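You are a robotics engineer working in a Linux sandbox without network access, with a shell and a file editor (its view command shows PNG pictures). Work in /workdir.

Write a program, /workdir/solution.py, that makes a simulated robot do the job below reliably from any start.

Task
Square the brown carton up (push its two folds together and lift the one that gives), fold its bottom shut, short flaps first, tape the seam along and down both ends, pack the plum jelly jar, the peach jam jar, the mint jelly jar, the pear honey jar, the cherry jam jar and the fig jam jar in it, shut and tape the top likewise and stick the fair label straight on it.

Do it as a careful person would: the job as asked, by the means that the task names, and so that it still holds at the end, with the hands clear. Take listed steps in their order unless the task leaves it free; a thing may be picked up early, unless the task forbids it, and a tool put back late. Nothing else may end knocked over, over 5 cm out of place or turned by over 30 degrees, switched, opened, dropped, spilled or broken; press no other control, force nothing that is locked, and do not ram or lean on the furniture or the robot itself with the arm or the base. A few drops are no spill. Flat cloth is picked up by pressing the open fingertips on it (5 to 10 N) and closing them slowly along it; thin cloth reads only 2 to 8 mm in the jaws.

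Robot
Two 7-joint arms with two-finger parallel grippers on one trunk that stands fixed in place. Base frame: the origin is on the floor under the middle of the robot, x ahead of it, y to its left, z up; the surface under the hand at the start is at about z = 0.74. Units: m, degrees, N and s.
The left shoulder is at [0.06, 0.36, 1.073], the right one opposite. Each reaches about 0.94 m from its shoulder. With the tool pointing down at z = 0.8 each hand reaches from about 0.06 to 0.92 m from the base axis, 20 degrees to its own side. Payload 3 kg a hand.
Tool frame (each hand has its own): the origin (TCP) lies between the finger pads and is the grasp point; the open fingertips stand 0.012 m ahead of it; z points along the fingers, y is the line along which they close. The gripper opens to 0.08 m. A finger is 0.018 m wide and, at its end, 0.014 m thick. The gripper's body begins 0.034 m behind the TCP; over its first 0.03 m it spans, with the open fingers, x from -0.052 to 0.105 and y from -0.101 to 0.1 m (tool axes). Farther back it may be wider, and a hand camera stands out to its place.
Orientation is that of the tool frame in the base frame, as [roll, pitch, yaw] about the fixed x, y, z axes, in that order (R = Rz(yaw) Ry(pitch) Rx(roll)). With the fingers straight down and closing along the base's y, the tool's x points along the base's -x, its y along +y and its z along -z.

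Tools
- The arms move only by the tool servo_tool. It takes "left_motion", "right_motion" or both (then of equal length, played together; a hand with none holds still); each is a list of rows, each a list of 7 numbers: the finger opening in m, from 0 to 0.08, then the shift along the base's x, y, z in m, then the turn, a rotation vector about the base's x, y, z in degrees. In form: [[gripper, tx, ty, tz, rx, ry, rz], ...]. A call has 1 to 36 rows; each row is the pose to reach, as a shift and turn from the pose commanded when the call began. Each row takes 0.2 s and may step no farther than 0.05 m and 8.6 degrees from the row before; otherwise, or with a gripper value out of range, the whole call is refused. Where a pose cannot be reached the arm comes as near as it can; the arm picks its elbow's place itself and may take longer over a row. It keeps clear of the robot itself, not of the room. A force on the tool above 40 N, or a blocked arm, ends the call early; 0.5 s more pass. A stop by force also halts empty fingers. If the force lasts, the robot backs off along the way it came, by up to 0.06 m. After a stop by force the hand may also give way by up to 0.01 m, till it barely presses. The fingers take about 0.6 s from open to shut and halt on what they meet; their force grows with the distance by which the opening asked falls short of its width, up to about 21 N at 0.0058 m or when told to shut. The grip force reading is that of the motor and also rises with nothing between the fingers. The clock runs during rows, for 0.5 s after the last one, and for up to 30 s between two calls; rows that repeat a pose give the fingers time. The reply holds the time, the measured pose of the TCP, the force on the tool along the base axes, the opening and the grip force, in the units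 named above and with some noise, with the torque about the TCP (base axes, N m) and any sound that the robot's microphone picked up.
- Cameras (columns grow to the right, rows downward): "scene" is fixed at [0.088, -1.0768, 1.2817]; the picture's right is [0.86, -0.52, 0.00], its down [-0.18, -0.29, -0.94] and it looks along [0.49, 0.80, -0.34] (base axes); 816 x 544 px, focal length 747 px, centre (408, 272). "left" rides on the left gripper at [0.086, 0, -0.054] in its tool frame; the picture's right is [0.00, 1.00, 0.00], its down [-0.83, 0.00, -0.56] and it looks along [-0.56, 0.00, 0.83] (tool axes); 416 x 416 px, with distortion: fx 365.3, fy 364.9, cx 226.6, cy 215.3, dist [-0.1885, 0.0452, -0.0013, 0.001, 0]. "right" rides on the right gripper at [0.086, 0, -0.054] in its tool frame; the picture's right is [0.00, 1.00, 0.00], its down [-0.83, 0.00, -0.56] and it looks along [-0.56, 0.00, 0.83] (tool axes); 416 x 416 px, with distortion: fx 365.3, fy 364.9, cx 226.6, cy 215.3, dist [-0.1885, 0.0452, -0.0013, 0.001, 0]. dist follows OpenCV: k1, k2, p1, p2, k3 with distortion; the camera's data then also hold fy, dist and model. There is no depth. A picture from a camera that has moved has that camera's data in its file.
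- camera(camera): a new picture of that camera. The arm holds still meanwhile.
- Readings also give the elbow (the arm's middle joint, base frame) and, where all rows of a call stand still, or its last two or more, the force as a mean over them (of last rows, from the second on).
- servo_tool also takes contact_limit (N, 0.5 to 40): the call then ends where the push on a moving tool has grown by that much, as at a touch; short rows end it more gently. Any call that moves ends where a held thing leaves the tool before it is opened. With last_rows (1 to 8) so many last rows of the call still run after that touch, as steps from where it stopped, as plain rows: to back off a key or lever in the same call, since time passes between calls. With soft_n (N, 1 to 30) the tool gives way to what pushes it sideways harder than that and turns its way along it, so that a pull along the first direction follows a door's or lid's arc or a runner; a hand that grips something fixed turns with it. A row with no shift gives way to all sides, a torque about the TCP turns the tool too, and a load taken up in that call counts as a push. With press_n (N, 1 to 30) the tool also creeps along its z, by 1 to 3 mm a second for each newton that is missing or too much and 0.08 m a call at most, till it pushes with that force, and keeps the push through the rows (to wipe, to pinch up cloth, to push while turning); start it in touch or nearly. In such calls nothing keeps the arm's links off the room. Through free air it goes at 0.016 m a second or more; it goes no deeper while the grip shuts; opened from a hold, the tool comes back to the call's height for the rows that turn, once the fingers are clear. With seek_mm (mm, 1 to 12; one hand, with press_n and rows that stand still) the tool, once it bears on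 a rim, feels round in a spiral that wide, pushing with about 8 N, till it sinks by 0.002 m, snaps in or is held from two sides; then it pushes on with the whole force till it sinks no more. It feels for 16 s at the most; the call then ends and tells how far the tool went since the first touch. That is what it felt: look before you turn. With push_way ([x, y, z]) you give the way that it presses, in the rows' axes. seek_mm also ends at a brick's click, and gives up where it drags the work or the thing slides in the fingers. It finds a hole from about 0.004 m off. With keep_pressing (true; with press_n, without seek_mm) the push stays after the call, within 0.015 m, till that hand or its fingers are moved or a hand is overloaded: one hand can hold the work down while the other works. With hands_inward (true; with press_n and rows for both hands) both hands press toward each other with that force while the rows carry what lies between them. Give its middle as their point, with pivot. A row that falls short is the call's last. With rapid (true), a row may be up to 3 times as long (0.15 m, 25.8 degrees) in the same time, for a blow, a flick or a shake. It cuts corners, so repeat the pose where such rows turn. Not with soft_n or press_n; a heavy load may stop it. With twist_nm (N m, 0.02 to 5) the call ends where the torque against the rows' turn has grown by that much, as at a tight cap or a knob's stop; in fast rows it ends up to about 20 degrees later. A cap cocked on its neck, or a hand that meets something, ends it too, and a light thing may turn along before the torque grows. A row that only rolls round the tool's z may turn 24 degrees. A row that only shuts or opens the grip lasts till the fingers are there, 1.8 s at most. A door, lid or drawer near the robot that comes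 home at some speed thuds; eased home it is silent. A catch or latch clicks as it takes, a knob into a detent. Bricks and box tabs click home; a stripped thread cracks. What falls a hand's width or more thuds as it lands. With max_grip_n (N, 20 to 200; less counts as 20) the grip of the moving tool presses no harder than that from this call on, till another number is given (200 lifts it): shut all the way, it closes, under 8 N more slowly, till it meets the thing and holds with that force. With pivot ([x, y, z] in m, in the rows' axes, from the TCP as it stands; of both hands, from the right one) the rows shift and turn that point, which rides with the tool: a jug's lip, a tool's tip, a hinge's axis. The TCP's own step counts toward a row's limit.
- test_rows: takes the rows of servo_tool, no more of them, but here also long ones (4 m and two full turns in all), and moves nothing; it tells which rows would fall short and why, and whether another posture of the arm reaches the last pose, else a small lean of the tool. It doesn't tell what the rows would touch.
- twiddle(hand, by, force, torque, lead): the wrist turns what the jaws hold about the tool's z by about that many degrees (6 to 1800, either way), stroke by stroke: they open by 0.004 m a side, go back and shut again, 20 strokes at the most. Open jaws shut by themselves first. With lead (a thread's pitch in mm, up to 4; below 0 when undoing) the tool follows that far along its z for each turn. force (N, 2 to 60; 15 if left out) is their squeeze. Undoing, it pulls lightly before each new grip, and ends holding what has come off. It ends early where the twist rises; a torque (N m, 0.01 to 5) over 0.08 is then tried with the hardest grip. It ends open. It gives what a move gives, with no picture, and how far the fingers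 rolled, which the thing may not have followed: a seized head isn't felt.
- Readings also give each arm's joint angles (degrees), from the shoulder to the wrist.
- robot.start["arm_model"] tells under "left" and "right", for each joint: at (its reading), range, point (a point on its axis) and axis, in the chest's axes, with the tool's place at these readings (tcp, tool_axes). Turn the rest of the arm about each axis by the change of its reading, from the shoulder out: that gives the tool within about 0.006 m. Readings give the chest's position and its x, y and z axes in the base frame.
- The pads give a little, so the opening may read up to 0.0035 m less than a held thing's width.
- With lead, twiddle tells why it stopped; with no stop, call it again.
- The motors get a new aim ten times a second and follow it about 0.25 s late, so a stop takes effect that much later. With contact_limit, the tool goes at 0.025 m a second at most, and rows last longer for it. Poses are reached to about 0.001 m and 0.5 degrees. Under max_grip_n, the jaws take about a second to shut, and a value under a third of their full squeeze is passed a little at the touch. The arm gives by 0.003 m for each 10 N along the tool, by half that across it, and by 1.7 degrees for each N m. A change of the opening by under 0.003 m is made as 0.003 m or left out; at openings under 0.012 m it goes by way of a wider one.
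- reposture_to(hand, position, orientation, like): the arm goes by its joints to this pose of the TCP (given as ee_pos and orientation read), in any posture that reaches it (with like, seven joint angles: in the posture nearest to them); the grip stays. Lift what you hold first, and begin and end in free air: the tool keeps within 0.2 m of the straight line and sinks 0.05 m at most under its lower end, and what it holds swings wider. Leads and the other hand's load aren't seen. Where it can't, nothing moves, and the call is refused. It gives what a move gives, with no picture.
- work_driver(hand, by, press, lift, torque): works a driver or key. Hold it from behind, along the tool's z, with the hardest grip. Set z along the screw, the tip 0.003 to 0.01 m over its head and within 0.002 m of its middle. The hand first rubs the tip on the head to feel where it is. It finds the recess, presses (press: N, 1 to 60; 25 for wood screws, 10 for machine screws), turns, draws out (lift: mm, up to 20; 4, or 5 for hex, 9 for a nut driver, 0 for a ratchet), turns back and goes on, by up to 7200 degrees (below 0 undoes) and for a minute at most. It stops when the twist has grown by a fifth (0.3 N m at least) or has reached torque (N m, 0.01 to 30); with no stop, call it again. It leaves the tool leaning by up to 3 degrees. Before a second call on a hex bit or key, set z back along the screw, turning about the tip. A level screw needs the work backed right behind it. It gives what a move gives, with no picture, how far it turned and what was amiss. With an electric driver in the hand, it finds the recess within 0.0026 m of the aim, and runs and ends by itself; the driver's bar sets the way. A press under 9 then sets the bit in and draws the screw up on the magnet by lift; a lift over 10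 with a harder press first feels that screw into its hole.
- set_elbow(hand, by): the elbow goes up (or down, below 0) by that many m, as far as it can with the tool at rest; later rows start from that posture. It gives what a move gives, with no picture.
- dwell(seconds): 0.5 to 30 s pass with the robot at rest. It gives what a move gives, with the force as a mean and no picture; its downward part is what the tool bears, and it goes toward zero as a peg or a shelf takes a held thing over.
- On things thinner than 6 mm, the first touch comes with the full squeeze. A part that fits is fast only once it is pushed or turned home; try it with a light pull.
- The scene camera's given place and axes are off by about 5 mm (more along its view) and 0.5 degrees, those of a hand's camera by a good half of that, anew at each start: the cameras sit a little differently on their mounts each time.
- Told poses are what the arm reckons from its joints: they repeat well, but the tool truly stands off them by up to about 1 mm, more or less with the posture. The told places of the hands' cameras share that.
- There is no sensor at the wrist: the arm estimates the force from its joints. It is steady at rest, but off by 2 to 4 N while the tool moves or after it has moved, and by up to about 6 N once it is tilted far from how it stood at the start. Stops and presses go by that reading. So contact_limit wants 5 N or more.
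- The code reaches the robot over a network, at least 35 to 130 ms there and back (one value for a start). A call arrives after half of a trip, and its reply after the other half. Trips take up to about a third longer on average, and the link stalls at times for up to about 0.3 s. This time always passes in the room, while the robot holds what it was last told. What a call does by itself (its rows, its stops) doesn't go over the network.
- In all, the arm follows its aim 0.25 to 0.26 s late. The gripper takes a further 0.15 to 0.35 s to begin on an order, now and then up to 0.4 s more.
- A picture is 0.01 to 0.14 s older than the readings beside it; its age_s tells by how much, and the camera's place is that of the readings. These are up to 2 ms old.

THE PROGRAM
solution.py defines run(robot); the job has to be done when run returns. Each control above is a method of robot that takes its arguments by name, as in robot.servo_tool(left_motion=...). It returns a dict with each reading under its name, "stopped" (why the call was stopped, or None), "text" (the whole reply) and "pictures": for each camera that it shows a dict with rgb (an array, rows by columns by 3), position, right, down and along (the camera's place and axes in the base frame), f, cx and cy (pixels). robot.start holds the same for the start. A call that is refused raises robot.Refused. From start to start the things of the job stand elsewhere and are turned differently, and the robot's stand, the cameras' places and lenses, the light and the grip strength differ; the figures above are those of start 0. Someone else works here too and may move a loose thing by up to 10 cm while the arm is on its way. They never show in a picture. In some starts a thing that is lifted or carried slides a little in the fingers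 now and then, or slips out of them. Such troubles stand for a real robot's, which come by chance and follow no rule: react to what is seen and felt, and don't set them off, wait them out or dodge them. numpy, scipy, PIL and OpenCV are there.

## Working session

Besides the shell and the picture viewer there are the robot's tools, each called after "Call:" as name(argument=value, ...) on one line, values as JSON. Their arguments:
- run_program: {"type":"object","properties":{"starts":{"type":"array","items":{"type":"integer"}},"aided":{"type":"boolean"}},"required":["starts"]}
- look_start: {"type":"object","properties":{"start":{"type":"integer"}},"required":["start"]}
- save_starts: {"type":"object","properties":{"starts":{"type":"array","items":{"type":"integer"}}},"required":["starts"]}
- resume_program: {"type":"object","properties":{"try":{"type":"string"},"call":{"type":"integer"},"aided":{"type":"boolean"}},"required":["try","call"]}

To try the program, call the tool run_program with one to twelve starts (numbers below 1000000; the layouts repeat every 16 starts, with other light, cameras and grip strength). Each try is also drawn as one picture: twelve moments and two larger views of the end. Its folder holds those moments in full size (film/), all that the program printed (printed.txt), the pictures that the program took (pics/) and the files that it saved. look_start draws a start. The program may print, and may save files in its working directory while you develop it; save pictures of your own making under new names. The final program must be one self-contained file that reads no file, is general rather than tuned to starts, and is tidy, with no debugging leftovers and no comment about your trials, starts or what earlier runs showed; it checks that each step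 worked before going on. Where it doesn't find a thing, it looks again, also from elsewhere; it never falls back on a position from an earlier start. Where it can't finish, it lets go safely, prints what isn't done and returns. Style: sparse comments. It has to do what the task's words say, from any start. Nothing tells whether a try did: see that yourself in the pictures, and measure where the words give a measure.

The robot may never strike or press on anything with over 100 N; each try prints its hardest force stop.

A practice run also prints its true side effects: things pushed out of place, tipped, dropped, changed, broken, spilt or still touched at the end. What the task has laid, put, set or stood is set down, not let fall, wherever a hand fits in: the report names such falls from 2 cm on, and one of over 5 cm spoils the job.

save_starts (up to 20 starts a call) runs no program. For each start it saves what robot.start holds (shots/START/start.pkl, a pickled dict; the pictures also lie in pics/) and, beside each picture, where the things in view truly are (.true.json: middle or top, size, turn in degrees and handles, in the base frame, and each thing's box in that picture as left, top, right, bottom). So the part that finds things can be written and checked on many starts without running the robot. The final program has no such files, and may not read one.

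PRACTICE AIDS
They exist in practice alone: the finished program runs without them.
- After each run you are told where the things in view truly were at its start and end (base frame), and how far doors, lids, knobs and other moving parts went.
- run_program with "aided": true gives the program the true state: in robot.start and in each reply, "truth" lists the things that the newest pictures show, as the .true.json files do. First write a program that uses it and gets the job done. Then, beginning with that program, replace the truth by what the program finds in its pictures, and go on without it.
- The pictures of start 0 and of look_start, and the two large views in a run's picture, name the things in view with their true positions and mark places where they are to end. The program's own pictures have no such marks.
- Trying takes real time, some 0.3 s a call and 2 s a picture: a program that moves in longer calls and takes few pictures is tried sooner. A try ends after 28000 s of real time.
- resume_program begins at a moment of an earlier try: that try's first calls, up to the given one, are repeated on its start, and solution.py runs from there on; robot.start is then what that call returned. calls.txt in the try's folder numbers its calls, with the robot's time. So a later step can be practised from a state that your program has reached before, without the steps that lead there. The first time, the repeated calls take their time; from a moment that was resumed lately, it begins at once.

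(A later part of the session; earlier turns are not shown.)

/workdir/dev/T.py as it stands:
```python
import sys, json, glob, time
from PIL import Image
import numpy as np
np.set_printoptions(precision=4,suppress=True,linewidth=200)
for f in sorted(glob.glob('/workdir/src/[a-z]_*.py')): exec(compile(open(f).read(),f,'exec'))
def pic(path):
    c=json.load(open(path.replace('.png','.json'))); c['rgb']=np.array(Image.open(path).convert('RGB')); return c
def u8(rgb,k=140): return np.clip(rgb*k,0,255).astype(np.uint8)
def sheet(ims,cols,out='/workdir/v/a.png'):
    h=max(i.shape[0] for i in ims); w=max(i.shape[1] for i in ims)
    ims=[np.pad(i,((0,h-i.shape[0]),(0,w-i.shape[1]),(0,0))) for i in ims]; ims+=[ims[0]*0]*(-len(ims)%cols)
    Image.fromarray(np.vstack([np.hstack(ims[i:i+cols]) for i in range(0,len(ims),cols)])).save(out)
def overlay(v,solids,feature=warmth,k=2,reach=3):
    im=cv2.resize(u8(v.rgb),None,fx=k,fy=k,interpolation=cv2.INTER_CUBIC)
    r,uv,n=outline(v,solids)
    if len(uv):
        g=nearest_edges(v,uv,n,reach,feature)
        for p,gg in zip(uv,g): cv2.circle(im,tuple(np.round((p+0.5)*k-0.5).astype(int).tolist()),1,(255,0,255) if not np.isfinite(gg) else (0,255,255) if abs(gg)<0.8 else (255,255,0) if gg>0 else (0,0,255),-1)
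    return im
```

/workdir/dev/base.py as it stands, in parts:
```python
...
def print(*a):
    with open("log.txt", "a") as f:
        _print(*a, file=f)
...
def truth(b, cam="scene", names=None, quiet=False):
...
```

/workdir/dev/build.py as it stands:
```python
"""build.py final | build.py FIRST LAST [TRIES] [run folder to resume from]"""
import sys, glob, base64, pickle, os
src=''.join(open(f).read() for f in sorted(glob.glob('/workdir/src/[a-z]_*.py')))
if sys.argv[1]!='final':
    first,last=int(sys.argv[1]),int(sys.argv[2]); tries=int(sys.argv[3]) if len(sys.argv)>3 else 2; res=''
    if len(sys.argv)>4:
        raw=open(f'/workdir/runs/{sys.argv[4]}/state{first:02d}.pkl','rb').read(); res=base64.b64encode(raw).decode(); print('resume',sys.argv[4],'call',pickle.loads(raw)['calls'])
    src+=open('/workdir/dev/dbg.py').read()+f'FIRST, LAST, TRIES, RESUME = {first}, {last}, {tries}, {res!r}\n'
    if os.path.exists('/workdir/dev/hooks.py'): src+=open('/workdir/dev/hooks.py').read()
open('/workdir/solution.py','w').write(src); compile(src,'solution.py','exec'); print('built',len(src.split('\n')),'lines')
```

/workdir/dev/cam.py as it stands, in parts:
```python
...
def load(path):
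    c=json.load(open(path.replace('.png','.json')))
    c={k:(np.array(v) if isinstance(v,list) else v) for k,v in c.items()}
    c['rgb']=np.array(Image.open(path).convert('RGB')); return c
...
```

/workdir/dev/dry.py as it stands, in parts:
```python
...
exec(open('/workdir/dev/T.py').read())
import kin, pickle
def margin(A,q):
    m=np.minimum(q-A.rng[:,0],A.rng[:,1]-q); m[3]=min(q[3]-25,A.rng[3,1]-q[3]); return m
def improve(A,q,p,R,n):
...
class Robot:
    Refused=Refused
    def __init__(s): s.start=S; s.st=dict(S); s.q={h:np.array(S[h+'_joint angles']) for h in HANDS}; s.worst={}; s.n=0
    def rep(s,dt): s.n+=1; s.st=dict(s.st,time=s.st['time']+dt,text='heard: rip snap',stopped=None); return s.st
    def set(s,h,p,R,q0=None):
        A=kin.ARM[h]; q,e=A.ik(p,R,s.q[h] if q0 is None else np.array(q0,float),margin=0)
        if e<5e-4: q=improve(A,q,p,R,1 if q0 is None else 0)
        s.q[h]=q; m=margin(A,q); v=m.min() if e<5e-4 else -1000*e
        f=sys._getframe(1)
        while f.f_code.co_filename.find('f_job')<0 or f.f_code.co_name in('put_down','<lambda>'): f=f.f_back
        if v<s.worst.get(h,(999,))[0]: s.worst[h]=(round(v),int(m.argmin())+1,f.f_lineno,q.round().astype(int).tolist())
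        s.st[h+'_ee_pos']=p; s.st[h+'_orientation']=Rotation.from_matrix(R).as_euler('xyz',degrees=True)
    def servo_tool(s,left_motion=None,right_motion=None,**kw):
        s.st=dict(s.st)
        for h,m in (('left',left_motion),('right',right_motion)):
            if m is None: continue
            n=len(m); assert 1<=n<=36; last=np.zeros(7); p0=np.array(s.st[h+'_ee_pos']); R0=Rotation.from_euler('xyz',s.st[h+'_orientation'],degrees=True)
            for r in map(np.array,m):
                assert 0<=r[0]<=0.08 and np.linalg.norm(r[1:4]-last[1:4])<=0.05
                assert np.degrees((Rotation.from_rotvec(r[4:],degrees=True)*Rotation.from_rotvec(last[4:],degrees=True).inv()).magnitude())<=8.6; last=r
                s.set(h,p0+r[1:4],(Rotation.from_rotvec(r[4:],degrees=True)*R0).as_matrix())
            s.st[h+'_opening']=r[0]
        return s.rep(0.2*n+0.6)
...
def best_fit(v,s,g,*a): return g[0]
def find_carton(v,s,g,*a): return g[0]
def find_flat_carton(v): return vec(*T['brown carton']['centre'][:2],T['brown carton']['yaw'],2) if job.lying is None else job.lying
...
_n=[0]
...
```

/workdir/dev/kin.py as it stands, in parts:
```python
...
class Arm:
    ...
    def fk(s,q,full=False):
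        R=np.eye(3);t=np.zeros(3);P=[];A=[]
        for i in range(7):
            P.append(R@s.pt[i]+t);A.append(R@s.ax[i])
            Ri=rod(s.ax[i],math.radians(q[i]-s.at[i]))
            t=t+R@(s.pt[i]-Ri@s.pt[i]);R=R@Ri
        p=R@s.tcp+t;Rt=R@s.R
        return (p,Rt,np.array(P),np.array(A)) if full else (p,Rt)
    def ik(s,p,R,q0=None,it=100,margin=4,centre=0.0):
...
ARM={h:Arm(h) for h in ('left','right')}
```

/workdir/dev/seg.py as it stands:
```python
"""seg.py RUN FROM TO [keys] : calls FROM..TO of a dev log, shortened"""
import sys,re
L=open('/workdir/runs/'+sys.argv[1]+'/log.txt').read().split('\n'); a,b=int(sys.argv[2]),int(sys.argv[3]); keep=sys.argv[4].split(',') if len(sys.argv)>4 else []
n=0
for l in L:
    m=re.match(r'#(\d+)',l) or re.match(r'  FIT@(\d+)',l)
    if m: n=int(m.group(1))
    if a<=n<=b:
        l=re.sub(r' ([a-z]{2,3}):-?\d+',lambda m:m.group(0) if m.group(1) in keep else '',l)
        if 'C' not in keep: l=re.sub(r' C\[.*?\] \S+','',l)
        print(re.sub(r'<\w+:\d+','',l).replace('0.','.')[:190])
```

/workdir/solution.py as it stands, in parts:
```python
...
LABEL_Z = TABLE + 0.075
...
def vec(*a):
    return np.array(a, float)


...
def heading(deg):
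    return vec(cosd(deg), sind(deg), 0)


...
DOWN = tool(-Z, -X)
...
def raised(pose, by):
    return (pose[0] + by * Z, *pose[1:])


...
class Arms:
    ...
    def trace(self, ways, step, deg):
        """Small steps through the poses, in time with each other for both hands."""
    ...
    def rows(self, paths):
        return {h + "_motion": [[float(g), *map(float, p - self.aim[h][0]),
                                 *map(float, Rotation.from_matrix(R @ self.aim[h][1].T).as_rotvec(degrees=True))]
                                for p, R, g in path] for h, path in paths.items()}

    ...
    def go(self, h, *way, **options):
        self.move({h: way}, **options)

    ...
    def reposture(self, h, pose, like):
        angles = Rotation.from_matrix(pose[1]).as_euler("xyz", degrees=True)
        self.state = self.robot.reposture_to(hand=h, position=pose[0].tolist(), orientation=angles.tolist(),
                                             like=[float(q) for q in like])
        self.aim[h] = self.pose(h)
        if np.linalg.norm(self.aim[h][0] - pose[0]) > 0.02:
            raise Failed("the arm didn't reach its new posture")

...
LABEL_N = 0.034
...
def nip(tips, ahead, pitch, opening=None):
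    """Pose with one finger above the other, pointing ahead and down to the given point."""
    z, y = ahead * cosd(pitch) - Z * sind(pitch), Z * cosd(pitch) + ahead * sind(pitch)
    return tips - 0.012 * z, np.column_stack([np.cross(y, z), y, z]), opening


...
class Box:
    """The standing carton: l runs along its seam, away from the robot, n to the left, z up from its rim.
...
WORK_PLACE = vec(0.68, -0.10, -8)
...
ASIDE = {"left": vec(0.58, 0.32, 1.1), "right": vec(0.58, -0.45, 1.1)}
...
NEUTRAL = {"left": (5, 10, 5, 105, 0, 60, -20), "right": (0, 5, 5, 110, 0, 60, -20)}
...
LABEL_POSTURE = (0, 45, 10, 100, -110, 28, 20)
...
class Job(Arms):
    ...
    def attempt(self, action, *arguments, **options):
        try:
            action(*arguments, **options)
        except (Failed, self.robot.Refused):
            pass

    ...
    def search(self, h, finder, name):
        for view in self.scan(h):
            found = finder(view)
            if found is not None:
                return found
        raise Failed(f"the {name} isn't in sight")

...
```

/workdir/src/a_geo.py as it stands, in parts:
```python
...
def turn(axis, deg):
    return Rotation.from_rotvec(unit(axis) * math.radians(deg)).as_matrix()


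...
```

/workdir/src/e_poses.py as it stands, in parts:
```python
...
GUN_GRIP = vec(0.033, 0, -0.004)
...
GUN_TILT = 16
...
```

```bash
cd /workdir && cat > /tmp/exp.py <<'E'

def run(robot):
    job=Job(robot)
    def log(*a):
        with open("log.txt","a") as f: print(*a,file=f)
    def q(): return np.round(job.state['left_joint angles']).astype(int).tolist()
    label=job.search("left",find_label,"label"); log(label)
    ahead=heading(label[2])
    def at(along, up, pitch, opening=None):
        return nip(vec(*label[:2], LABEL_Z + up) + along * ahead, ahead, pitch, opening)
    box=Box(WORK_PLACE,True); hover=nip(box.at(-0.009, LABEL_N, 0.087), box.l, 40, 0.0)
    job.go("right",(ASIDE["right"],DOWN))
    for like in (LABEL_POSTURE,(-35,60,40,95,0,5,-130),(30,55,-35,95,100,25,-180),(-45,65,55,100,-110,25,-25)):
        log('LIKE',like)
        try:
            job.reposture("left",(ASIDE["left"],DOWN),NEUTRAL["left"])
            job.reposture("left",at(-0.1,0.22,40,0.03),like); log(' high',q())
            way=[at(-0.08,0.07,40,0.03),at(-0.063, 0.019, 40), at(-0.032, -0.003, 40), at(-0.032, 0.012, 40),at(-0.033, 0.018, 42), at(-0.03, 0.03, 45), at(-0.018, 0.058, 45),at(-0.023, 0.1, 45),at(-0.04, 0.14, 45),raised(hover,0.035),hover]
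            r=robot.test_rows(**job.rows(job.trace({"left":way},0.045,8)))
            log(' TEST',{k:v for k,v in r.items() if k!='pictures' and not k.startswith(('left_','right_','chest'))})
            job.go("left",way[0],step=0.03); log(' ready',q())
            job.go("left",*way[1:4],step=0.012); log(' grip',q())
            job.go("left",*way[4:7],step=0.005); log(' peel',q())
            job.go("left",*way[7:9],step=0.01); log(' up',q())
            job.go("left",*way[9:],step=0.03,deg=6); log(' hover',q())
            job.go("left",nip(box.at(-0.031, LABEL_N, 0.019), box.l, 40),step=0.01); log(' lay',q())
        except (Failed,robot.Refused) as e: log('  FAIL',str(e)[:200],q())
        job.attempt(job.go,"left",raised(job.aim["left"],0.18))
E
python dev/build.py final && cat /tmp/exp.py >> solution.py
```

```text
built 1341 lines
```

Call:
run_program(starts=[5,1,9], aided=true)

```text
start 5: the program ran to its end; ended at 97 s after 40 calls; force stops 0; side effects: none; picture: runs/066_start5/film.png
truly, at the start (base frame, m): brown carton middle [0.68, -0.084, 0.742], turned -64.0 degrees; plum jelly jar middle [0.613, 0.165, 0.772], turned -62.0 degrees; brown carton inside top [0.645, -0.101, 0.816], turned -64.0 degrees; peach jam jar middle [0.698, 0.151, 0.772], turned -18.0 degrees; mint jelly jar middle [0.903, 0.121, 0.772], turned -97.0 degrees; pear honey jar middle [0.609, -0.306, 0.772], turned -130.0 degrees; cherry jam jar middle [0.739, -0.365, 0.772], turned -91.0 degrees; fig jam jar middle [0.857, -0.365, 0.772], turned -139.0 degrees; fair label middle [0.878, 0.289, 0.815], turned -111.0 degrees; brown carton left top flap middle [0.737, -0.02, 0.748], turned to 0.0 degrees (shut 90.0, open 0.0); brown carton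 left wall middle [0.666, -0.054, 0.748], turned to 2.0 degrees (shut 90.0, open 0.0); brown carton front bottom flap middle [0.606, -0.119, 0.742], turned to 0.0 degrees (shut 90.0, open 0.0); brown carton left bottom flap middle [0.595, -0.088, 0.748], turned to 0.0 degrees (shut 90.0, open 0.0); brown carton back bottom flap middle [0.669, -0.25, 0.751], turned to 0.0 degrees (shut 90.0, open 0.0); brown carton front top flap middle [0.755, -0.048, 0.742], turned to 0.0 degrees (shut 90.0, open 0.0); label feeder middle [0.909, 0.277, 0.777], turned -111.0 degrees
truly, at the end (base frame, m): brown carton middle [0.68, -0.084, 0.742], turned -64.0 degrees; plum jelly jar middle [0.613, 0.165, 0.772], turned -62.0 degrees; brown carton inside top [0.645, -0.101, 0.816], turned -64.0 degrees; peach jam jar middle [0.698, 0.151, 0.772], turned -18.0 degrees; mint jelly jar middle [0.903, 0.121, 0.772], turned -97.0 degrees; pear honey jar middle [0.609, -0.306, 0.772], turned -130.0 degrees; cherry jam jar middle [0.739, -0.365, 0.772], turned -91.0 degrees; fig jam jar middle [0.857, -0.365, 0.772], turned -139.0 degrees; fair label middle [0.878, 0.289, 0.815], turned -111.0 degrees; brown carton left wall middle [0.666, -0.054, 0.748], turned to 2.0 degrees (shut 90.0, open 0.0); brown carton left bottom flap middle [0.595, -0.088, 0.748], turned to 0.0 degrees (shut 90.0, open 0.0); brown carton front bottom flap middle [0.606, -0.119, 0.742], turned to 0.0 degrees (shut 90.0, open 0.0); brown carton left top flap middle [0.737, -0.02, 0.748], turned to 0.0 degrees (shut 90.0, open 0.0); brown carton front top flap middle [0.755, -0.048, 0.742], turned to 0.0 degrees (shut 90.0, open 0.0); brown carton back wall middle [0.743, -0.214, 0.751], turned to 178.0 degrees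 (shut 90.0, open 0.0); brown carton back bottom flap middle [0.669, -0.25, 0.751], turned to 0.0 degrees (shut 90.0, open 0.0)
truly, parts that move: brown carton left top flap turns from 90 (shut) to 0 (open) degrees: 0 at the start, 0 to 0 on the way, 0 at the end; brown carton left wall turns from 90 (shut) to 0 (open) degrees: 2 at the start, 2 to 2 on the way, 2 at the end; brown carton front bottom flap turns from 90 (shut) to 0 (open) degrees: 0 at the start, 0 to 0 on the way, 0 at the end; brown carton left bottom flap turns from 90 (shut) to 0 (open) degrees: 0 at the start, 0 to 0 on the way, 0 at the end; brown carton back bottom flap turns from 90 (shut) to 0 (open) degrees: 0 at the start, 0 to 0 on the way, 0 at the end; brown carton front top flap turns from 90 (shut) to 0 (open) degrees: 0 at the start, 0 to 0 on the way, 0 at the end; brown carton back wall turns from 90 (shut) to 0 (open) degrees: 178 at the start, 178 to 178 on the way, 178 at the end

start 1: the program ran to its end; ended at 63 s after 28 calls; force stops 0; side effects: none; picture: runs/066_start1/film.png
truly, at the start (base frame, m): brown carton middle [0.713, -0.047, 0.742], turned -100.0 degrees; plum jelly jar middle [0.63, 0.163, 0.772], turned -56.0 degrees; brown carton inside top [0.674, -0.041, 0.816], turned -100.0 degrees; peach jam jar middle [0.731, 0.166, 0.772], turned -32.0 degrees; mint jelly jar middle [0.911, 0.106, 0.772], turned -48.0 degrees; pear honey jar middle [0.666, -0.329, 0.772], turned -147.0 degrees; cherry jam jar middle [0.75, -0.342, 0.772], turned -90.0 degrees; fig jam jar middle [0.853, -0.341, 0.772], turned -105.0 degrees; fair label middle [0.645, 0.315, 0.815], turned -107.0 degrees; brown carton right bottom flap middle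 [0.605, -0.209, 0.744], turned to -0.0 degrees (shut 90.0, open 0.0); brown carton back bottom flap middle [0.607, -0.176, 0.751], turned to 0.0 degrees (shut 90.0, open 0.0); brown carton back wall middle [0.688, -0.19, 0.751], turned to 178.0 degrees (shut 90.0, open 0.0); label feeder middle [0.677, 0.305, 0.777], turned -107.0 degrees; brown carton back top flap middle [0.769, -0.204, 0.751], turned to 0.0 degrees (shut 90.0, open 0.0); brown carton front bottom flap middle [0.631, -0.033, 0.742], turned to 0.0 degrees (shut 90.0, open 0.0); red tape gun middle [0.831, -0.499, 0.769], turned -15.0 degrees
truly, at the end (base frame, m): brown carton middle [0.713, -0.047, 0.742], turned -100.0 degrees; plum jelly jar middle [0.63, 0.163, 0.772], turned -56.0 degrees; brown carton inside top [0.674, -0.041, 0.816], turned -100.0 degrees; peach jam jar middle [0.731, 0.166, 0.772], turned -32.0 degrees; mint jelly jar middle [0.911, 0.106, 0.772], turned -48.0 degrees; pear honey jar middle [0.666, -0.329, 0.772], turned -147.0 degrees; cherry jam jar middle [0.75, -0.342, 0.772], turned -90.0 degrees; fig jam jar middle [0.853, -0.341, 0.772], turned -105.0 degrees; fair label middle [0.645, 0.315, 0.815], turned -107.0 degrees; brown carton left bottom flap middle [0.641, -0.002, 0.748], turned to 0.0 degrees (shut 90.0, open 0.0); brown carton front bottom flap middle [0.631, -0.033, 0.742], turned to 0.0 degrees (shut 90.0, open 0.0); brown carton left wall middle [0.718, -0.015, 0.748], turned to 2.0 degrees (shut 90.0, open 0.0); brown carton back bottom flap middle [0.607, -0.176, 0.751], turned to 0.0 degrees (shut 90.0, open 0.0); brown carton back wall middle [0.688, -0.19, 0.751], turned to 178.0 degrees (shut 90.0, open 0.0); brown carton left top flap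 middle [0.796, -0.029, 0.748], turned to 0.0 degrees (shut 90.0, open 0.0); brown carton front top flap middle [0.794, -0.062, 0.742], turned to 0.0 degrees (shut 90.0, open 0.0)
truly, parts that move: brown carton right bottom flap turns from 90 (shut) to 0 (open) degrees: -0 at the start, -0 to -0 on the way, -0 at the end; brown carton back bottom flap turns from 90 (shut) to 0 (open) degrees: 0 at the start, 0 to 0 on the way, 0 at the end; brown carton back wall turns from 90 (shut) to 0 (open) degrees: 178 at the start, 178 to 178 on the way, 178 at the end; brown carton back top flap turns from 90 (shut) to 0 (open) degrees: 0 at the start, 0 to 0 on the way, 0 at the end; brown carton front bottom flap turns from 90 (shut) to 0 (open) degrees: 0 at the start, 0 to 0 on the way, 0 at the end; brown carton left bottom flap turns from 90 (shut) to 0 (open) degrees: 0 at the start, 0 to 0 on the way, 0 at the end; brown carton left wall turns from 90 (shut) to 0 (open) degrees: 2 at the start, 2 to 2 on the way, 2 at the end; brown carton left top flap turns from 90 (shut) to 0 (open) degrees: 0 at the start, 0 to 0 on the way, 0 at the end

start 9: the program ran to its end; ended at 86 s after 39 calls; force stops 0; side effects: none; picture: runs/066_start9/film.png
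truly, at the start (base frame, m): brown carton middle [0.75, -0.028, 0.742], turned -90.0 degrees; plum jelly jar middle [0.68, 0.143, 0.772], turned -65.0 degrees; brown carton inside top [0.71, -0.028, 0.816], turned -90.0 degrees; peach jam jar middle [0.766, 0.143, 0.772], turned -52.0 degrees; mint jelly jar middle [0.852, 0.143, 0.772], turned -74.0 degrees; pear honey jar middle [0.68, -0.343, 0.772], turned -120.0 degrees; cherry jam jar middle [0.766, -0.343, 0.772], turned -102.0 degrees; fig jam jar middle [0.852, -0.343, 0.772], turned -115.0 degrees; fair label middle [0.778, 0.27, 0.815], turned -90.0 degrees; brown carton right bottom flap middle [0.671, -0.205, 0.744], turned to -0.0 degrees (shut 90.0, open 0.0); brown carton back bottom flap middle [0.667, -0.173, 0.751], turned to 0.0 degrees (shut 90.0, open 0.0); brown carton left bottom flap middle [0.671, 0.005, 0.748], turned to 0.0 degrees (shut 90.0, open 0.0); brown carton back wall middle [0.75, -0.173, 0.751], turned to 178.0 degrees (shut 90.0, open 0.0); brown carton front bottom flap middle [0.667, -0.028, 0.742], turned to 0.0 degrees (shut 90.0, open 0.0); brown carton left wall middle [0.75, 0.005, 0.748], turned to 2.0 degrees (shut 90.0, open 0.0); label feeder middle [0.811, 0.27, 0.777], turned -90.0 degrees
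truly, at the end (base frame, m): brown carton middle [0.75, -0.028, 0.742], turned -90.0 degrees; plum jelly jar middle [0.68, 0.143, 0.772], turned -65.0 degrees; brown carton inside top [0.71, -0.028, 0.816], turned -90.0 degrees; peach jam jar middle [0.766, 0.143, 0.772], turned -52.0 degrees; mint jelly jar middle [0.852, 0.143, 0.772], turned -74.0 degrees; pear honey jar middle [0.68, -0.343, 0.772], turned -120.0 degrees; cherry jam jar middle [0.766, -0.343, 0.772], turned -102.0 degrees; fig jam jar middle [0.852, -0.343, 0.772], turned -115.0 degrees; fair label middle [0.778, 0.27, 0.815], turned -90.0 degrees; brown carton left bottom flap middle [0.671, 0.005, 0.748], turned to 0.0 degrees (shut 90.0, open 0.0); brown carton front bottom flap middle [0.667, -0.028, 0.742], turned to 0.0 degrees (shut 90.0, open 0.0); brown carton back bottom flap middle [0.667, -0.173, 0.751], turned to 0.0 degrees (shut 90.0, open 0.0); brown carton left wall middle [0.75, 0.005, 0.748], turned to 2.0 degrees (shut 90.0, open 0.0); brown carton back wall middle [0.75, -0.173, 0.751], turned to 178.0 degrees (shut 90.0, open 0.0); brown carton right bottom flap middle [0.671, -0.205, 0.744], turned to -0.0 degrees (shut 90.0, open 0.0); brown carton right wall middle [0.75, -0.206, 0.744], turned to 2.0 degrees (shut 90.0, open 0.0)
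truly, parts that move: brown carton right bottom flap turns from 90 (shut) to 0 (open) degrees: -0 at the start, -0 to -0 on the way, -0 at the end; brown carton back bottom flap turns from 90 (shut) to 0 (open) degrees: 0 at the start, 0 to 0 on the way, 0 at the end; brown carton left bottom flap turns from 90 (shut) to 0 (open) degrees: 0 at the start, 0 to 0 on the way, 0 at the end; brown carton back wall turns from 90 (shut) to 0 (open) degrees: 178 at the start, 178 to 178 on the way, 178 at the end; brown carton front bottom flap turns from 90 (shut) to 0 (open) degrees: 0 at the start, 0 to 0 on the way, 0 at the end; brown carton left wall turns from 90 (shut) to 0 (open) degrees: 2 at the start, 2 to 2 on the way, 2 at the end; brown carton back top flap turns from 90 (shut) to 0 (open) degrees: 0 at the start, 0 to 0 on the way, 0 at the end; brown carton left top flap turns from 90 (shut) to 0 (open) degrees: 0 at the start, 0 to 0 on the way, 0 at the end
```

```bash
cd /workdir && for s in 5 1 9; do cut -c1-330 runs/066_start$s/log.txt | tr '\n' ' ' | sed 's/LIKE/\nLIKE/g; s/, /,/g'; echo; done
```

```text
[  0.8823768    0.29022187 -21.2729027 ] 
LIKE (0,45,10,100,-110,28,20)  high [-9,34,0,81,-128,-29,21]  TEST {'stopped': None,'text': 'every row is in reach','every row is in reach': '','truth': [{'name': 'brown carton','centre': [0.68,-0.084,0.742],'size': [0.21,0.091,0.004],'yaw': -64.0,'tilt': 0,'foot_top_z': [0.74,0.743]},{'name': 'plum jelly jar','centre': [0.613,0.165,0.772],'size': [0.052,0.052,0.065],  ready [-28,52,26,84,-122,-11,-4]  grip [-12,64,8,63,-117,-19,2]   FAIL left hand out of reach,approached as far as the arm can: row 8 (row 8: joint 5,6 at its end (1 is at the shoulder); short by 0.005 m and 0.0 degrees) [-6,72,10,35,-162,-33,51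] 
LIKE (-35,60,40,95,0,5,-130)  high [-45,30,50,116,-4,-2,-116]  TEST {'stopped': None,'text': 'every row is in reach','every row is in reach': '','truth': [{'name': 'brown carton','centre': [0.68,-0.084,0.742],'size': [0.21,0.091,0.004],'yaw': -64.0,'tilt': 0,'foot_top_z': [0.74,0.743]},{'name': 'plum jelly jar','centre': [0.613,0.165,0.772],'size': [0.052,0.052,0.065],  ready [-31,48,35,110,-9,-15,-118]  grip [-23,60,30,95,-9,-14,-118]  peel [-19,53,27,93,-7,-3,-114]  up [-24,41,31,101,-7,1,-112]  hover [82,52,-47,107,36,-4,-74]  lay [80,56,-41,109,36,-11,-72] 
LIKE (30,55,-35,95,100,25,-180)  high [53,32,-57,107,96,32,-178]  TEST {'stopped': None,'text': 'every row is in reach','every row is in reach': '','truth': [{'name': 'brown carton','centre': [0.68,-0.084,0.742],'size': [0.21,0.091,0.004],'yaw': -64.0,'tilt': 0,'foot_top_z': [0.74,0.743]},{'name': 'plum jelly jar','centre': [0.613,0.165,0.772],'size': [0.052,0.052,0.065],  ready [44,49,-47,101,119,35,-193]  grip [38,62,-43,86,122,33,-190]  peel [39,60,-46,84,105,33,-174]  up [45,49,-51,93,97,35,-170]  hover [90,62,-56,101,75,5,-103]  lay [85,62,-44,99,85,-4,-114] 
LIKE (-45,65,55,100,-110,25,-25)  high [-61,47,66,108,-73,11,-64]  TEST {'stopped': None,'text': 'every row is in reach','every row is in reach': '','truth': [{'name': 'brown carton','centre': [0.68,-0.084,0.742],'size': [0.21,0.091,0.004],'yaw': -64.0,'tilt': 0,'foot_top_z': [0.74,0.743]},{'name': 'plum jelly jar','centre': [0.613,0.165,0.772],'size': [0.052,0.052,0.065],  ready [-45,59,47,94,-106,2,-36]  grip [-36,71,43,80,-100,2,-45]  peel [-39,68,51,84,-79,13,-65]  up [-46,59,58,93,-74,17,-67]  hover [-8,48,53,102,-112,45,13]  lay [-5,52,50,104,-121,46,21] 
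[  0.6437942    0.31475881 -17.56413032] 
LIKE (0,45,10,100,-110,28,20)  high [8,-9,-26,153,-72,-25,-48]  TEST {'stopped': None,'text': 'left hand would fall short: row 3,4,5,6,7,8,9,10,18,19,20,21,22,23 (row 3: joint 6 at its end (1 is at the shoulder); short by 0.018 m and 0.0 degrees; another posture of the arm reaches the last pose)','left hand would fall short': 'row 3,4,5,6,7,8,9,10,18,19,20,21,22,   FAIL left hand out of reach,approached as far as the arm can: row 4 (row 4: joint 6 at its end (1 is at the shoulder); short by 0.005 m and 0.0 degrees) [102,-23,-106,161,-4,-33,-118] 
LIKE (-35,60,40,95,0,5,-130)  high [19,-10,-37,155,-68,-24,-52]  TEST {'stopped': None,'text': 'left hand would fall short: row 3,4,5,6,7,8,9,10,18,19,20,21,22,23 (row 3: joint 6 at its end (1 is at the shoulder); short by 0.016 m and 0.0 degrees; another posture of the arm reaches the last pose)','left hand would fall short': 'row 3,4,5,6,7,8,9,10,18,19,20,21,22,   FAIL left hand out of reach,approached as far as the arm can: row 4 (row 4: joint 6 at its end (1 is at the shoulder); short by 0.004 m and 0.0 degrees) [101,-26,-104,161,1,-33,-124] 
LIKE (30,55,-35,95,100,25,-180)  high [54,-27,-53,163,16,-15,-130]  TEST {'stopped': None,'text': 'left hand would fall short: row 3,4,5,6,7,8,9,10,18,19,20,21,22,23 (row 3: joint 6 at its end (1 is at the shoulder); short by 0.018 m and 0.0 degrees; another posture of the arm reaches the last pose)','left hand would fall short': 'row 3,4,5,6,7,8,9,10,18,19,20,21,22,   FAIL left hand out of reach,approached as far as the arm can: row 4 (row 4: joint 6 at its end (1 is at the shoulder); short by 0.005 m and 0.0 degrees) [100,-27,-102,161,4,-33,-126] 
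LIKE (-45,65,55,100,-110,25,-25)  high [-107,91,99,154,-111,52,-52]  TEST {'stopped': None,'text': 'every row is in reach','every row is in reach': '','truth': [{'name': 'brown carton','centre': [0.713,-0.047,0.742],'size': [0.21,0.091,0.004],'yaw': -100.0,'tilt': 0,'foot_top_z': [0.74,0.743]},{'name': 'plum jelly jar','centre': [0.63,0.163,0.772],'size': [0.052,0.052,0.065], ready [-99,82,75,146,-138,36,-35]  grip [-86,82,69,134,-146,33,-27]  peel [-84,73,74,134,-129,33,-31]  up [-92,66,85,141,-115,33,-37]  hover [-22,73,78,105,-129,66,1]  lay [-21,76,72,107,-136,66,7] 
[ 0.77952526  0.26728478 -0.04648047] 
LIKE (0,45,10,100,-110,28,20)  high [-14,7,16,124,-104,2,13]  TEST {'stopped': None,'text': 'every row is in reach','every row is in reach': '','truth': [{'name': 'brown carton','centre': [0.75,-0.028,0.742],'size': [0.21,0.091,0.004],'yaw': -90.0,'tilt': 0,'foot_top_z': [0.74,0.743]},{'name': 'plum jelly jar','centre': [0.68,0.143,0.772],'size': [0.052,0.052,0.065],'  ready [-19,28,25,116,-142,16,46]  grip [-17,41,24,104,-143,18,43]  peel [-10,37,13,102,-118,7,23]  up [-7,24,9,112,-96,3,4]  hover [18,35,20,100,-99,27,18]  lay [20,40,18,102,-110,29,31] 
LIKE (-35,60,40,95,0,5,-130)  high [32,9,-12,131,61,-16,-136]  TEST {'stopped': None,'text': 'left hand would fall short: row 5,6 (row 5: joint 6 at its end (1 is at the shoulder); short by 0.007 m and 0.0 degrees; another posture of the arm reaches the last pose)','left hand would fall short': 'row 5,6 (row 5: joint 6 at its end (1 is at the shoulder); short by 0.007 m and 0.0 degrees  ready [20,31,-8,132,14,-32,-90]   FAIL left hand out of reach,approached as far as the arm can: row 3 (row 3: joint 6 at its end (1 is at the shoulder); short by 0.009 m and 0.0 degrees) [33,37,-24,130,1,-33,-71] 
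LIKE (30,55,-35,95,100,25,-180)  high [75,19,-58,122,106,-4,-171]  TEST {'stopped': None,'text': 'every row is in reach','every row is in reach': '','truth': [{'name': 'brown carton','centre': [0.75,-0.028,0.742],'size': [0.21,0.091,0.004],'yaw': -90.0,'tilt': 0,'foot_top_z': [0.74,0.743]},{'name': 'plum jelly jar','centre': [0.68,0.143,0.772],'size': [0.052,0.052,0.065],'  ready [73,52,-61,117,139,18,-183]  grip [64,63,-56,105,141,19,-179]  peel [60,53,-51,104,117,14,-165]  up [65,40,-54,113,101,10,-157]  hover [89,60,-55,102,71,4,-100]  lay [83,60,-42,99,81,-6,-112] 
LIKE (-45,65,55,100,-110,25,-25)  high [-76,64,94,131,-117,54,-14]  TEST {'stopped': None,'text': 'every row is in reach','every row is in reach': '','truth': [{'name': 'brown carton','centre': [0.75,-0.028,0.742],'size': [0.21,0.091,0.004],'yaw': -90.0,'tilt': 0,'foot_top_z': [0.74,0.743]},{'name': 'plum jelly jar','centre': [0.68,0.143,0.772],'size': [0.052,0.052,0.065],'  ready [-66,72,76,126,-138,50,-4]  grip [-58,79,70,113,-142,47,-5]  peel [-57,75,74,111,-128,48,-14]  up [-63,68,82,118,-118,50,-17]  hover [-22,72,76,105,-128,64,2]  lay [-20,75,72,107,-135,64,8] 
```

```bash
cd /workdir && cat > /tmp/lp.py <<'E'
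import sys; sys.path.insert(0,'/workdir/dev')
exec(open('/workdir/dev/T.py').read())
import kin
A=kin.ARM['left']
def mg(q):
    m=np.minimum(q-A.rng[:,0],A.rng[:,1]-q); m[3]=min(q[3]-25,m[3]); return m
def track(q,way,n=6):
    qs=[q]; p,R=A.fk(q)
    for w in way:
        sp=Rotation.from_matrix(w[1]@R.T).as_rotvec()
        for t in np.linspace(0,1,n+1)[1:]: qs.append(A.ik(p+(w[0]-p)*t,Rotation.from_rotvec(sp*t).as_matrix()@R,qs[-1],margin=0)[0])
        p,R=w[:2]
    return qs
box=Box(WORK_PLACE,True); hover=nip(box.at(-0.009, LABEL_N, 0.087), box.l, 40, 0.0)
I=lambda q:np.round(q).astype(int).tolist()
for like,hi,back in eval(sys.argv[1]):
  print(like,hi,back)
  for L in (5,1,9,0,2,3,4,7,8):
    T=json.load(open(f'/workdir/runs/014_start{L}/truth.json')); lab=vec(*T['fair label']['centre'][:2],T['fair label']['yaw']+90)
    ahead=heading(lab[2]); at=lambda al,up,pi: nip(vec(*lab[:2],LABEL_Z+up)+al*ahead,ahead,pi)
    q,e=A.ik(*at(-back,hi,40)[:2],like,margin=0)
    qs=track(q,[at(-0.08,0.07,40),at(-0.032,0.0,40),at(-0.018,0.058,45),at(-0.04,0.14,45),hover,nip(box.at(-0.031, LABEL_N, 0.019), box.l, 40)])
    M=np.array([mg(x) for x in qs]); print('  ',L,'e%.3f'%e,I(q),I(qs[12]),I(qs[-1]),round(M.min()),M.min(0).argmin()+1,'q6min',round(min(x[5] for x in qs)))
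E
python /tmp/lp.py "[((-45,65,55,100,-110,25,-25),0.22,0.1),((-50,62,55,110,-115,30,-25),0.17,0.04)]"
```

```text
(-45, 65, 55, 100, -110, 25, -25) 0.22 0.1
   5 e0.000 [-63, 51, 69, 108, -80, 14, -60] [-40, 76, 50, 81, -106, 7, -45] [-9, 56, 55, 105, -123, 50, 19] 23 2 q6min 7
   1 e0.000 [-119, 26, 106, 143, -124, -4, -3] [-76, 65, 64, 131, -156, 24, -1] [-14, 62, 61, 106, -127, 55, 15] 8 5 q6min -4
   9 e0.000 [-74, 28, 82, 128, -106, 24, 0] [-47, 61, 56, 110, -141, 35, 13] [-12, 59, 59, 105, -126, 53, 17] 23 5 q6min 24
   0 e0.000 [-40, 44, 68, 101, -101, 57, 4] [-27, 69, 51, 82, -121, 50, 12] [-13, 60, 60, 105, -126, 54, 16] 30 2 q6min 50
   2 e0.000 [-88, 22, 108, 138, -95, 45, 18] [-39, 45, 53, 125, -129, 53, 37] [-10, 57, 56, 105, -124, 51, 18] 35 5 q6min 37
   3 e0.000 [-60, 28, 82, 124, -95, 54, 16] [-37, 55, 53, 111, -124, 57, 29] [-12, 60, 59, 105, -126, 53, 17] 38 5 q6min 52
   4 e0.000 [-65, 27, 84, 126, -98, 45, 12] [-39, 56, 54, 111, -130, 51, 26] [-12, 59, 59, 105, -126, 53, 17] 34 5 q6min 45
   7 e0.000 [-55, 32, 77, 119, -98, 53, 11] [-36, 59, 52, 104, -126, 53, 23] [-13, 60, 60, 105, -126, 54, 16] 38 5 q6min 51
   8 e0.000 [-66, 26, 86, 128, -97, 47, 14] [-38, 54, 54, 113, -129, 53, 28] [-12, 59, 59, 105, -125, 53, 17] 35 5 q6min 47
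(-50, 62, 55, 110, -115, 30, -25) 0.17 0.04
   5 e0.000 [-52, 62, 65, 95, -87, 18, -60] [-42, 78, 53, 81, -108, 9, -47] [-12, 59, 58, 105, -125, 52, 17] 21 2 q6min 9
   1 e0.000 [-90, 38, 83, 136, -127, 9, -7] [-77, 67, 64, 131, -155, 25, -3] [-15, 63, 62, 106, -128, 56, 15] 9 5 q6min 8
   9 e0.000 [-60, 46, 73, 117, -116, 33, -4] [-50, 64, 59, 110, -141, 38, 9] [-14, 62, 62, 106, -127, 55, 15] 23 5 q6min 33
   0 e0.000 [-36, 57, 65, 90, -109, 57, 1] [-29, 71, 54, 83, -124, 53, 11] [-15, 63, 62, 106, -128, 56, 15] 28 2 q6min 53
   2 e0.000 [-65, 35, 83, 131, -109, 53, 19] [-46, 52, 59, 126, -131, 59, 33] [-14, 61, 61, 105, -127, 55, 16] 33 5 q6min 51
   3 e0.000 [-52, 43, 73, 116, -108, 59, 15] [-40, 58, 57, 111, -126, 60, 27] [-14, 63, 62, 106, -128, 56, 15] 36 2 q6min 55
   4 e0.000 [-54, 43, 74, 118, -111, 52, 11] [-42, 59, 57, 112, -131, 54, 23] [-14, 63, 62, 106, -127, 56, 15] 33 5 q6min 51
   7 e0.000 [-48, 47, 70, 110, -109, 56, 9] [-38, 62, 56, 104, -128, 56, 21] [-15, 63, 62, 106, -128, 56, 15] 36 2 q6min 54
   8 e0.000 [-54, 42, 75, 119, -110, 54, 13] [-41, 58, 58, 114, -131, 56, 25] [-14, 63, 62, 106, -127, 56, 15] 33 5 q6min 53
```

```bash
cd /workdir && for r in 064_start36 065_start52 065_start53; do echo "== $r"; grep -E "fold_short|fold_long|lay_tape|overlook" runs/$r/log.txt | grep "| l " | sed -E 's/^#([0-9]+) [0-9]+s ([a-z_]+)[^|]*\| l \[([^]]*)\] F[^ ]* o[0-9.]+ m(-?[0-9]+\/[0-9]).*/\2:\4/' | sed -n '5,32p' | tr '\n' ' '; echo; done; python dev/seg.py 065_start53 226 235 | cut -c1-150; tail -5 dev/dry.py
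```

```text
== 064_start36
overlook:27/2 overlook:70/4 overlook:63/4 fold_short:70/4 fold_short:60/4 fold_short:57/6 wait:57/6 fold_short:60/6 fold_short:65/4 overlook:63/4 overlook:63/4 fold_long:61/4 fold_long:53/2 fold_long:51/2 wait:51/2 fold_long:52/4 overlook:63/4 overlook:63/4 lay_tape:69/4 lay_tape:71/2 lay_tape:69/2 lay_tape:69/2 lay_tape:67/2 lay_tape:66/2 lay_tape:34/2 lay_tape:34/2 lay_tape:41/2 lay_tape:25/4 
== 065_start52
overlook:28/2 overlook:69/4 overlook:69/4 overlook:63/4 fold_short:69/4 fold_short:60/6 fold_short:57/6 wait:57/6 fold_short:60/6 fold_short:65/4 overlook:63/4 overlook:63/4 fold_long:62/4 fold_long:57/2 fold_long:57/2 wait:57/2 fold_long:52/4 overlook:63/4 overlook:63/4 lay_tape:68/4 lay_tape:72/2 lay_tape:70/2 lay_tape:70/2 lay_tape:69/2 lay_tape:67/2 lay_tape:46/2 lay_tape:45/2 lay_tape:42/4 
== 065_start53
overlook:53/3 overlook:69/4 overlook:62/4 fold_short:70/4 fold_short:61/6 fold_short:58/6 wait:58/6 fold_short:61/6 fold_short:66/4 overlook:62/4 overlook:62/4 fold_long:61/4 fold_long:56/2 fold_long:56/2 wait:56/2 fold_long:51/4 overlook:62/4 overlook:62/4 lay_tape:68/4 lay_tape:71/2 lay_tape:70/2 lay_tape:69/2 lay_tape:68/2 lay_tape:67/2 lay_tape:45/2 lay_tape:45/2 lay_tape:41/4 overlook:62/4 
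#226 378s press_until:1162 | r [.398,-.043,.971] F[-3,-2,-4] o.0220 m9/4 q[-30,-12,64,164,148,73,-55] 
#227 379s press_until:1162 | r [.401,-.043,.971] F[-7,-2,-3] o.0220 m10/4 q[-30,-12,64,164,148,73,-56] 
#228 382s lay_tape:1221 | r [.403,-.044,.939] F[-5,-1,-3] o.0220 m13/4 
    TEXT heard: rip, rip
#229 385s lay_tape:1222 | r [.473,-.057,1.02] F[0,-1,-4] o.0220 m22/4 
#230 386s press_until:1162 | r [.481,-.058,1.024] F[0,-2,-5] o.0220 m23/4 
    TEXT heard: snap
#231 387s lay_tape:1225 | r [.445,-.052,1.02] F[1,-2,-4] o.0220 m17/4 
#232 389s lay_tape:1226 | r [.471,-.057,1.113] F[1,-2,-4] o.0220 m23/4 
    TEXT the left forearm leant on something, up to 16 N
    TEXT stopped in row 5 (left hand): the arm was blocked (hand on something outside); the commanded pose is now the measured one
!!! TROUBLE in taping the bottom: stopped in row 5 (left hand): the arm was blocked (hand on something outside); the commanded pose is now the measure
#233 390s wait:546 | l [.718,-.046,.92] F[-1,-1,0] o.0703 m41/4 | r [.471,-.056,1.112] F[0,-1,-4] o.0220 m23/4 
#234 391s attempt:760 | r [.471,-.057,1.212] F[-1,-2,-3] o.0235 m29/4 
    SLID red tape gun [-4.3 -4.2 -2.5]
    TEXT the left forearm leant on something, up to 6 N
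#235 396s put_down:785 | r [.799,-.508,.785] F[0,-3,-2] o.0220 m44/2 
    SLID red tape gun [1.4 4.2 1.7]
_is=Job.is_taped; Job.is_taped=_taped
for k,(name,step,_) in enumerate(STEPS):
    if only and k not in only: continue
    r.worst={}; step(job); print(k,name[:22],'t=%.0f'%r.st['time'],r.worst)
print('calls',r.n)
```

```bash
cd /workdir && python - <<'E'
p='dev/dry.py'; s=open(p).read()
s=s.replace("        if e<5e-4: q=improve(A,q,p,R,1 if q0 is None else 0)\n","        if e<5e-4 and q0 is None and margin(A,q).min()<25: q=improve(A,q,p,R,1)\n")
s=s.replace("        if v<s.worst.get(h,(999,))[0]:","""        if os.environ.get('TR') and f.f_code.co_name in os.environ['TR']: s.tr[(f.f_lineno,h)]=(q.round().astype(int).tolist(),A.fk(q,True)[2][3].round(2).tolist())
        s.gunclear(h,p,R)
        if v<s.worst.get(h,(999,))[0]:""")
s=s.replace("s.worst={}; s.n=0","s.worst={}; s.n=0; s.tr={}")
s=s.replace("    def servo_tool(s,","""    def gunclear(s,h,p,R):
        if h!='right' or 'right' not in job.held or not job.gun_home is not None: return
        G=R@(turn(Y,-GUN_TILT)@DOWN).T; pts=[p+G@(vec(x,0,0)-GUN_GRIP) for x in np.linspace(-0.085,0.2,12)]
        P=kin.ARM['left'].fk(s.q['left'],True)[2]; seg=np.linspace(P[3],P[5],20)
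        d=np.linalg.norm(seg[:,None]-np.array(pts)[None],axis=2).min()
        if d<s.worst.get('gun',(9,))[0]: s.worst['gun']=(round(float(d),3),p.round(2).tolist())
    def servo_tool(s,""")
s=s.replace("import kin, pickle","import kin, pickle, os")
s=s.replace("def find_carton(v,s,g,*a): return g[0]","def find_carton(v,s,g,*a): return g[1] if len(g)==3 and g[0][-1]==90 and _n[0]%2==0 and not _n.__setitem__(0,_n[0]+1) else g[0]")
s=s.replace("print('calls',r.n)","print('calls',r.n)\nfor k,v in r.tr.items(): print(k,v)")
open(p,'w').write(s)
E
TR=lay_tape python dev/dry.py 0 0 1 2 3 4 5 6 2>&1 | grep -v "'right')" | cut -c1-250
```

```text
0 making room round the  t=90 {'left': (23, 6, 68, [-38, 32, 25, 135, 30, -10, -50]), 'right': (35, 4, 68, [-25, 62, -4, 60, 4, 57, -29])}
1 checking the hand came t=104 {'left': (40, 4, 177, [-16, 14, 0, 134, 19, 15, -33]), 'right': (34, 4, 177, [-45, 36, 2, 59, -1, 85, -103])}
2 squaring the carton t=182 {'left': (2, 7, 258, [87, 37, -52, 125, -69, 2, 117]), 'right': (25, 7, 260, [21, 34, -4, 100, 20, 44, 94])}
3 standing it bottom up t=212 {'left': (21, 4, 294, [54, -27, -31, 153, -52, 31, 64]), 'right': (54, 4, 300, [11, -5, -20, 120, -2, 65, -8])}
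4 folding the short bott t=237 {'left': (59, 6, 329, [26, 32, 16, 112, -8, 26, -53]), 'right': (22, 4, 329, [11, 62, 9, 47, 4, 74, -67])}
5 folding the long botto t=256 {'left': (53, 4, 343, [15, 34, 18, 78, 15, 62, -75]), 'right': (60, 4, 339, [6, 18, 5, 114, 31, 45, -93])}
6 taping the bottom t=342 {'left': (24, 4, 506, [15, 49, 30, 49, -15, 83, -61]), 'right': (10, 4, 495, [54, -7, -26, 164, 138, 67, -64]), 'gun': (0.186, [0.47, -0.07, 1.12])}
calls 168
(471, 'left') ([34, 24, 8, 92, -12, 55, 39], [0.22, 0.24, 1.33])
(472, 'left') ([35, 28, 7, 96, -13, 46, 41], [0.24, 0.23, 1.31])
(474, 'left') ([35, 31, 6, 98, -14, 42, 42], [0.25, 0.22, 1.3])
(475, 'left') ([35, 33, 6, 98, -15, 40, 43], [0.25, 0.21, 1.29])
(491, 'left') ([-9, 57, 49, 80, -4, 45, -76], [0.36, 0.35, 1.2])
(492, 'left') ([-9, 58, 49, 80, -4, 44, -76], [0.36, 0.35, 1.19])
(497, 'left') ([11, 54, 31, 67, -20, 62, -59], [0.34, 0.26, 1.2])
(506, 'left') ([15, 49, 30, 49, -15, 83, -61], [0.32, 0.25, 1.23])
```

```bash
cd /workdir && python dev/seg.py 065_start56 205 246 | grep -v "^  *$" | cut -c1-110; echo; python dev/seg.py 065_start56 262 270 | cut -c1-110
```

```text
#205 352s shut:542 | r [.711,-.527,.763] F[2,-1,0] o.0218 m45/6 
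#206 354s take_gun:1150 | r [.71,-.527,.914] F[0,1,-4] o.0218 m60/6 
#207 358s lay_tape:1199 | r [.804,-.116,1.173] F[0,0,-5] o.0218 m55/4 
#208 360s lay_tape:1200 | r [.791,-.113,1.042] F[-1,0,-4] o.0218 m61/2 
#209 362s press_until:1162 | r [.782,-.112,1.042] F[2,0,-3] o.0218 m63/2 
#210 362s press_until:1162 | r [.78,-.112,1.043] F[3,0,-4] o.0218 m63/2 
#211 363s press_until:1162 | r [.778,-.111,1.043] F[6,0,-4] o.0218 m64/2 
#212 364s press_until:1162 | r [.775,-.111,1.043] F[7,0,-4] o.0222 m64/2 
#213 365s press_until:1162 | r [.772,-.111,1.043] F[7,0,-4] o.0226 m65/2 
#214 366s press_until:1162 | r [.77,-.11,1.044] F[7,0,-3] o.0230 m65/2 
    SLID red tape gun [-.4  2.7 -1.4]
#215 367s press_until:1162 | r [.767,-.109,1.044] F[8,0,-5] o.0230 m66/2 
#216 369s lay_tape:1203 | r [.757,-.107,1.076] F[5,1,-7] o.0238 m70/2 
    TEXT heard: rip
#217 372s lay_tape:1204 | r [.787,-.112,1.102] F[0,2,-4] o.0218 m57/7 
#218 374s lay_tape:1207 | r [.788,-.113,1.101] F[0,2,12] o.0218 m57/7 
    TEXT heard: rip
#219 375s lay_tape:1209 | r [.758,-.108,1.099] F[4,1,10] o.0218 m55/7 
    SLID red tape gun [-2.5 -1.3  1.2]
    TEXT heard: rip
#220 378s lay_tape:1212 | l [.716,-.038,.926] F[-1,-1,1] o.0694 m45/2 
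#221 380s lay_tape:1213 | l [.716,-.037,.921] F[-3,0,11] o.0694 m45/2 
#222 386s lay_tape:1214 | r [.545,-.066,1.097] F[2,1,8] o.0218 m36/4 
    TEXT heard: rip, rip, rip, rip
#223 392s lay_tape:1216 | r [.39,-.036,.972] F[0,2,-4] o.0222 m9/4 q[-5,-8,40,164,150,69,-61] 
#224 395s lay_tape:1218 | l [.715,-.043,.92] F[0,-1,9] o.0694 m43/4 
#225 396s press_until:1162 | r [.395,-.036,.972] F[-4,3,-6] o.0222 m10/4 q[-5,-7,40,163,149,69,-61] 
    TEXT heard: rip
#226 398s lay_tape:1221 | r [.397,-.036,.939] F[-5,2,-3] o.0222 m12/4 
    TEXT heard: rip, rip
#227 401s lay_tape:1222 | r [.467,-.05,1.021] F[-1,1,-5] o.0222 m22/4 
#228 402s press_until:1162 | r [.475,-.052,1.023] F[-1,0,-5] o.0222 m23/4 
#229 403s press_until:1162 | r [.476,-.052,1.024] F[-2,0,-5] o.0222 m23/4 
#230 404s press_until:1162 | r [.478,-.052,1.023] F[-5,1,-4] o.0222 m24/4 
    TEXT heard: snap
#231 405s lay_tape:1225 | r [.442,-.046,1.02] F[2,0,-5] o.0222 m18/4 
#232 410s lay_tape:1226 | r [.501,-.399,1.145] F[0,2,-4] o.0226 m35/4 
    TEXT the left forearm leant on something, up to 5 N
#233 411s lay_tape:1227 | l [.714,-.043,1.08] F[0,-1,0] o.0694 m26/4 
#234 416s put_down:785 | r [.711,-.526,.785] F[1,-1,-4] o.0226 m47/6 
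#235 417s lower:529 | r [.711,-.527,.765] F[0,2,-2] o.0226 m45/6 
    SLID red tape gun [-.5 -2.9  .6]
#236 419s set_down:790 | r [.711,-.527,.765] F[-1,1,1] o.0386 m45/6 
#237 420s set_down:792 | r [.71,-.527,.79] F[0,1,-1] o.0386 m47/6 
#238 422s set_down:793 | r [.71,-.527,.915] F[0,0,1] o.0386 m59/6 
#239 425s overlook:825 | l [.569,.056,1.223] F[-1,0,0] o.0796 m63/4 | r [.568,-.245,1.223] F[0,0,0] o.0800 m69
  FIT@241 [ .6758 -.0921] [-1.6  87.7  9.   9.   9.   9. ] share [.82, .86, .8] sd [.3 .2] [.2 .3 8.  8.  8.  
#242 428s is_taped:1171 | l [.554,-.062,.995] F[0,-2,0] o.0796 m73/4 
#244 430s is_taped:1173 | l [.568,.058,1.223] F[0,-2,0] o.0796 m63/4 
#245 433s is_taped:1171 | r [.796,-.123,.995] F[1,1,2] o.0800 m29/4 

#262 462s press_until:1162 | r [.784,-.108,1.043] F[2,1,-5] o.0218 m62/2 
#263 462s press_until:1162 | r [.782,-.108,1.042] F[5,1,-5] o.0218 m62/2 
#264 463s press_until:1162 | r [.78,-.107,1.043] F[7,1,-4] o.0222 m63/2 
#265 464s press_until:1162 | r [.778,-.107,1.043] F[7,0,-4] o.0222 m63/2 
#266 465s press_until:1162 | r [.775,-.106,1.043] F[7,-1,-4] o.0226 m63/2 
    SLID red tape gun [ .3  2.9 -2.1]
#267 466s press_until:1162 | r [.772,-.106,1.043] F[7,-1,-4] o.0230 m64/2 
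#268 467s press_until:1162 | r [.768,-.105,1.043] F[8,0,-3] o.0234 m64/2 
#269 468s press_until:1162 | r [.766,-.104,1.043] F[8,0,-4] o.0238 m65/2 
!!! TROUBLE in taping the bottom: the tape doesn't take on the far end
#270 469s wait:546 | l [.603,-.078,.92] F[-5,1,8] o.0367 m67/2 | r [.766,-.104,1.043] F[8,0,-4] o.0238 m65/2 
```

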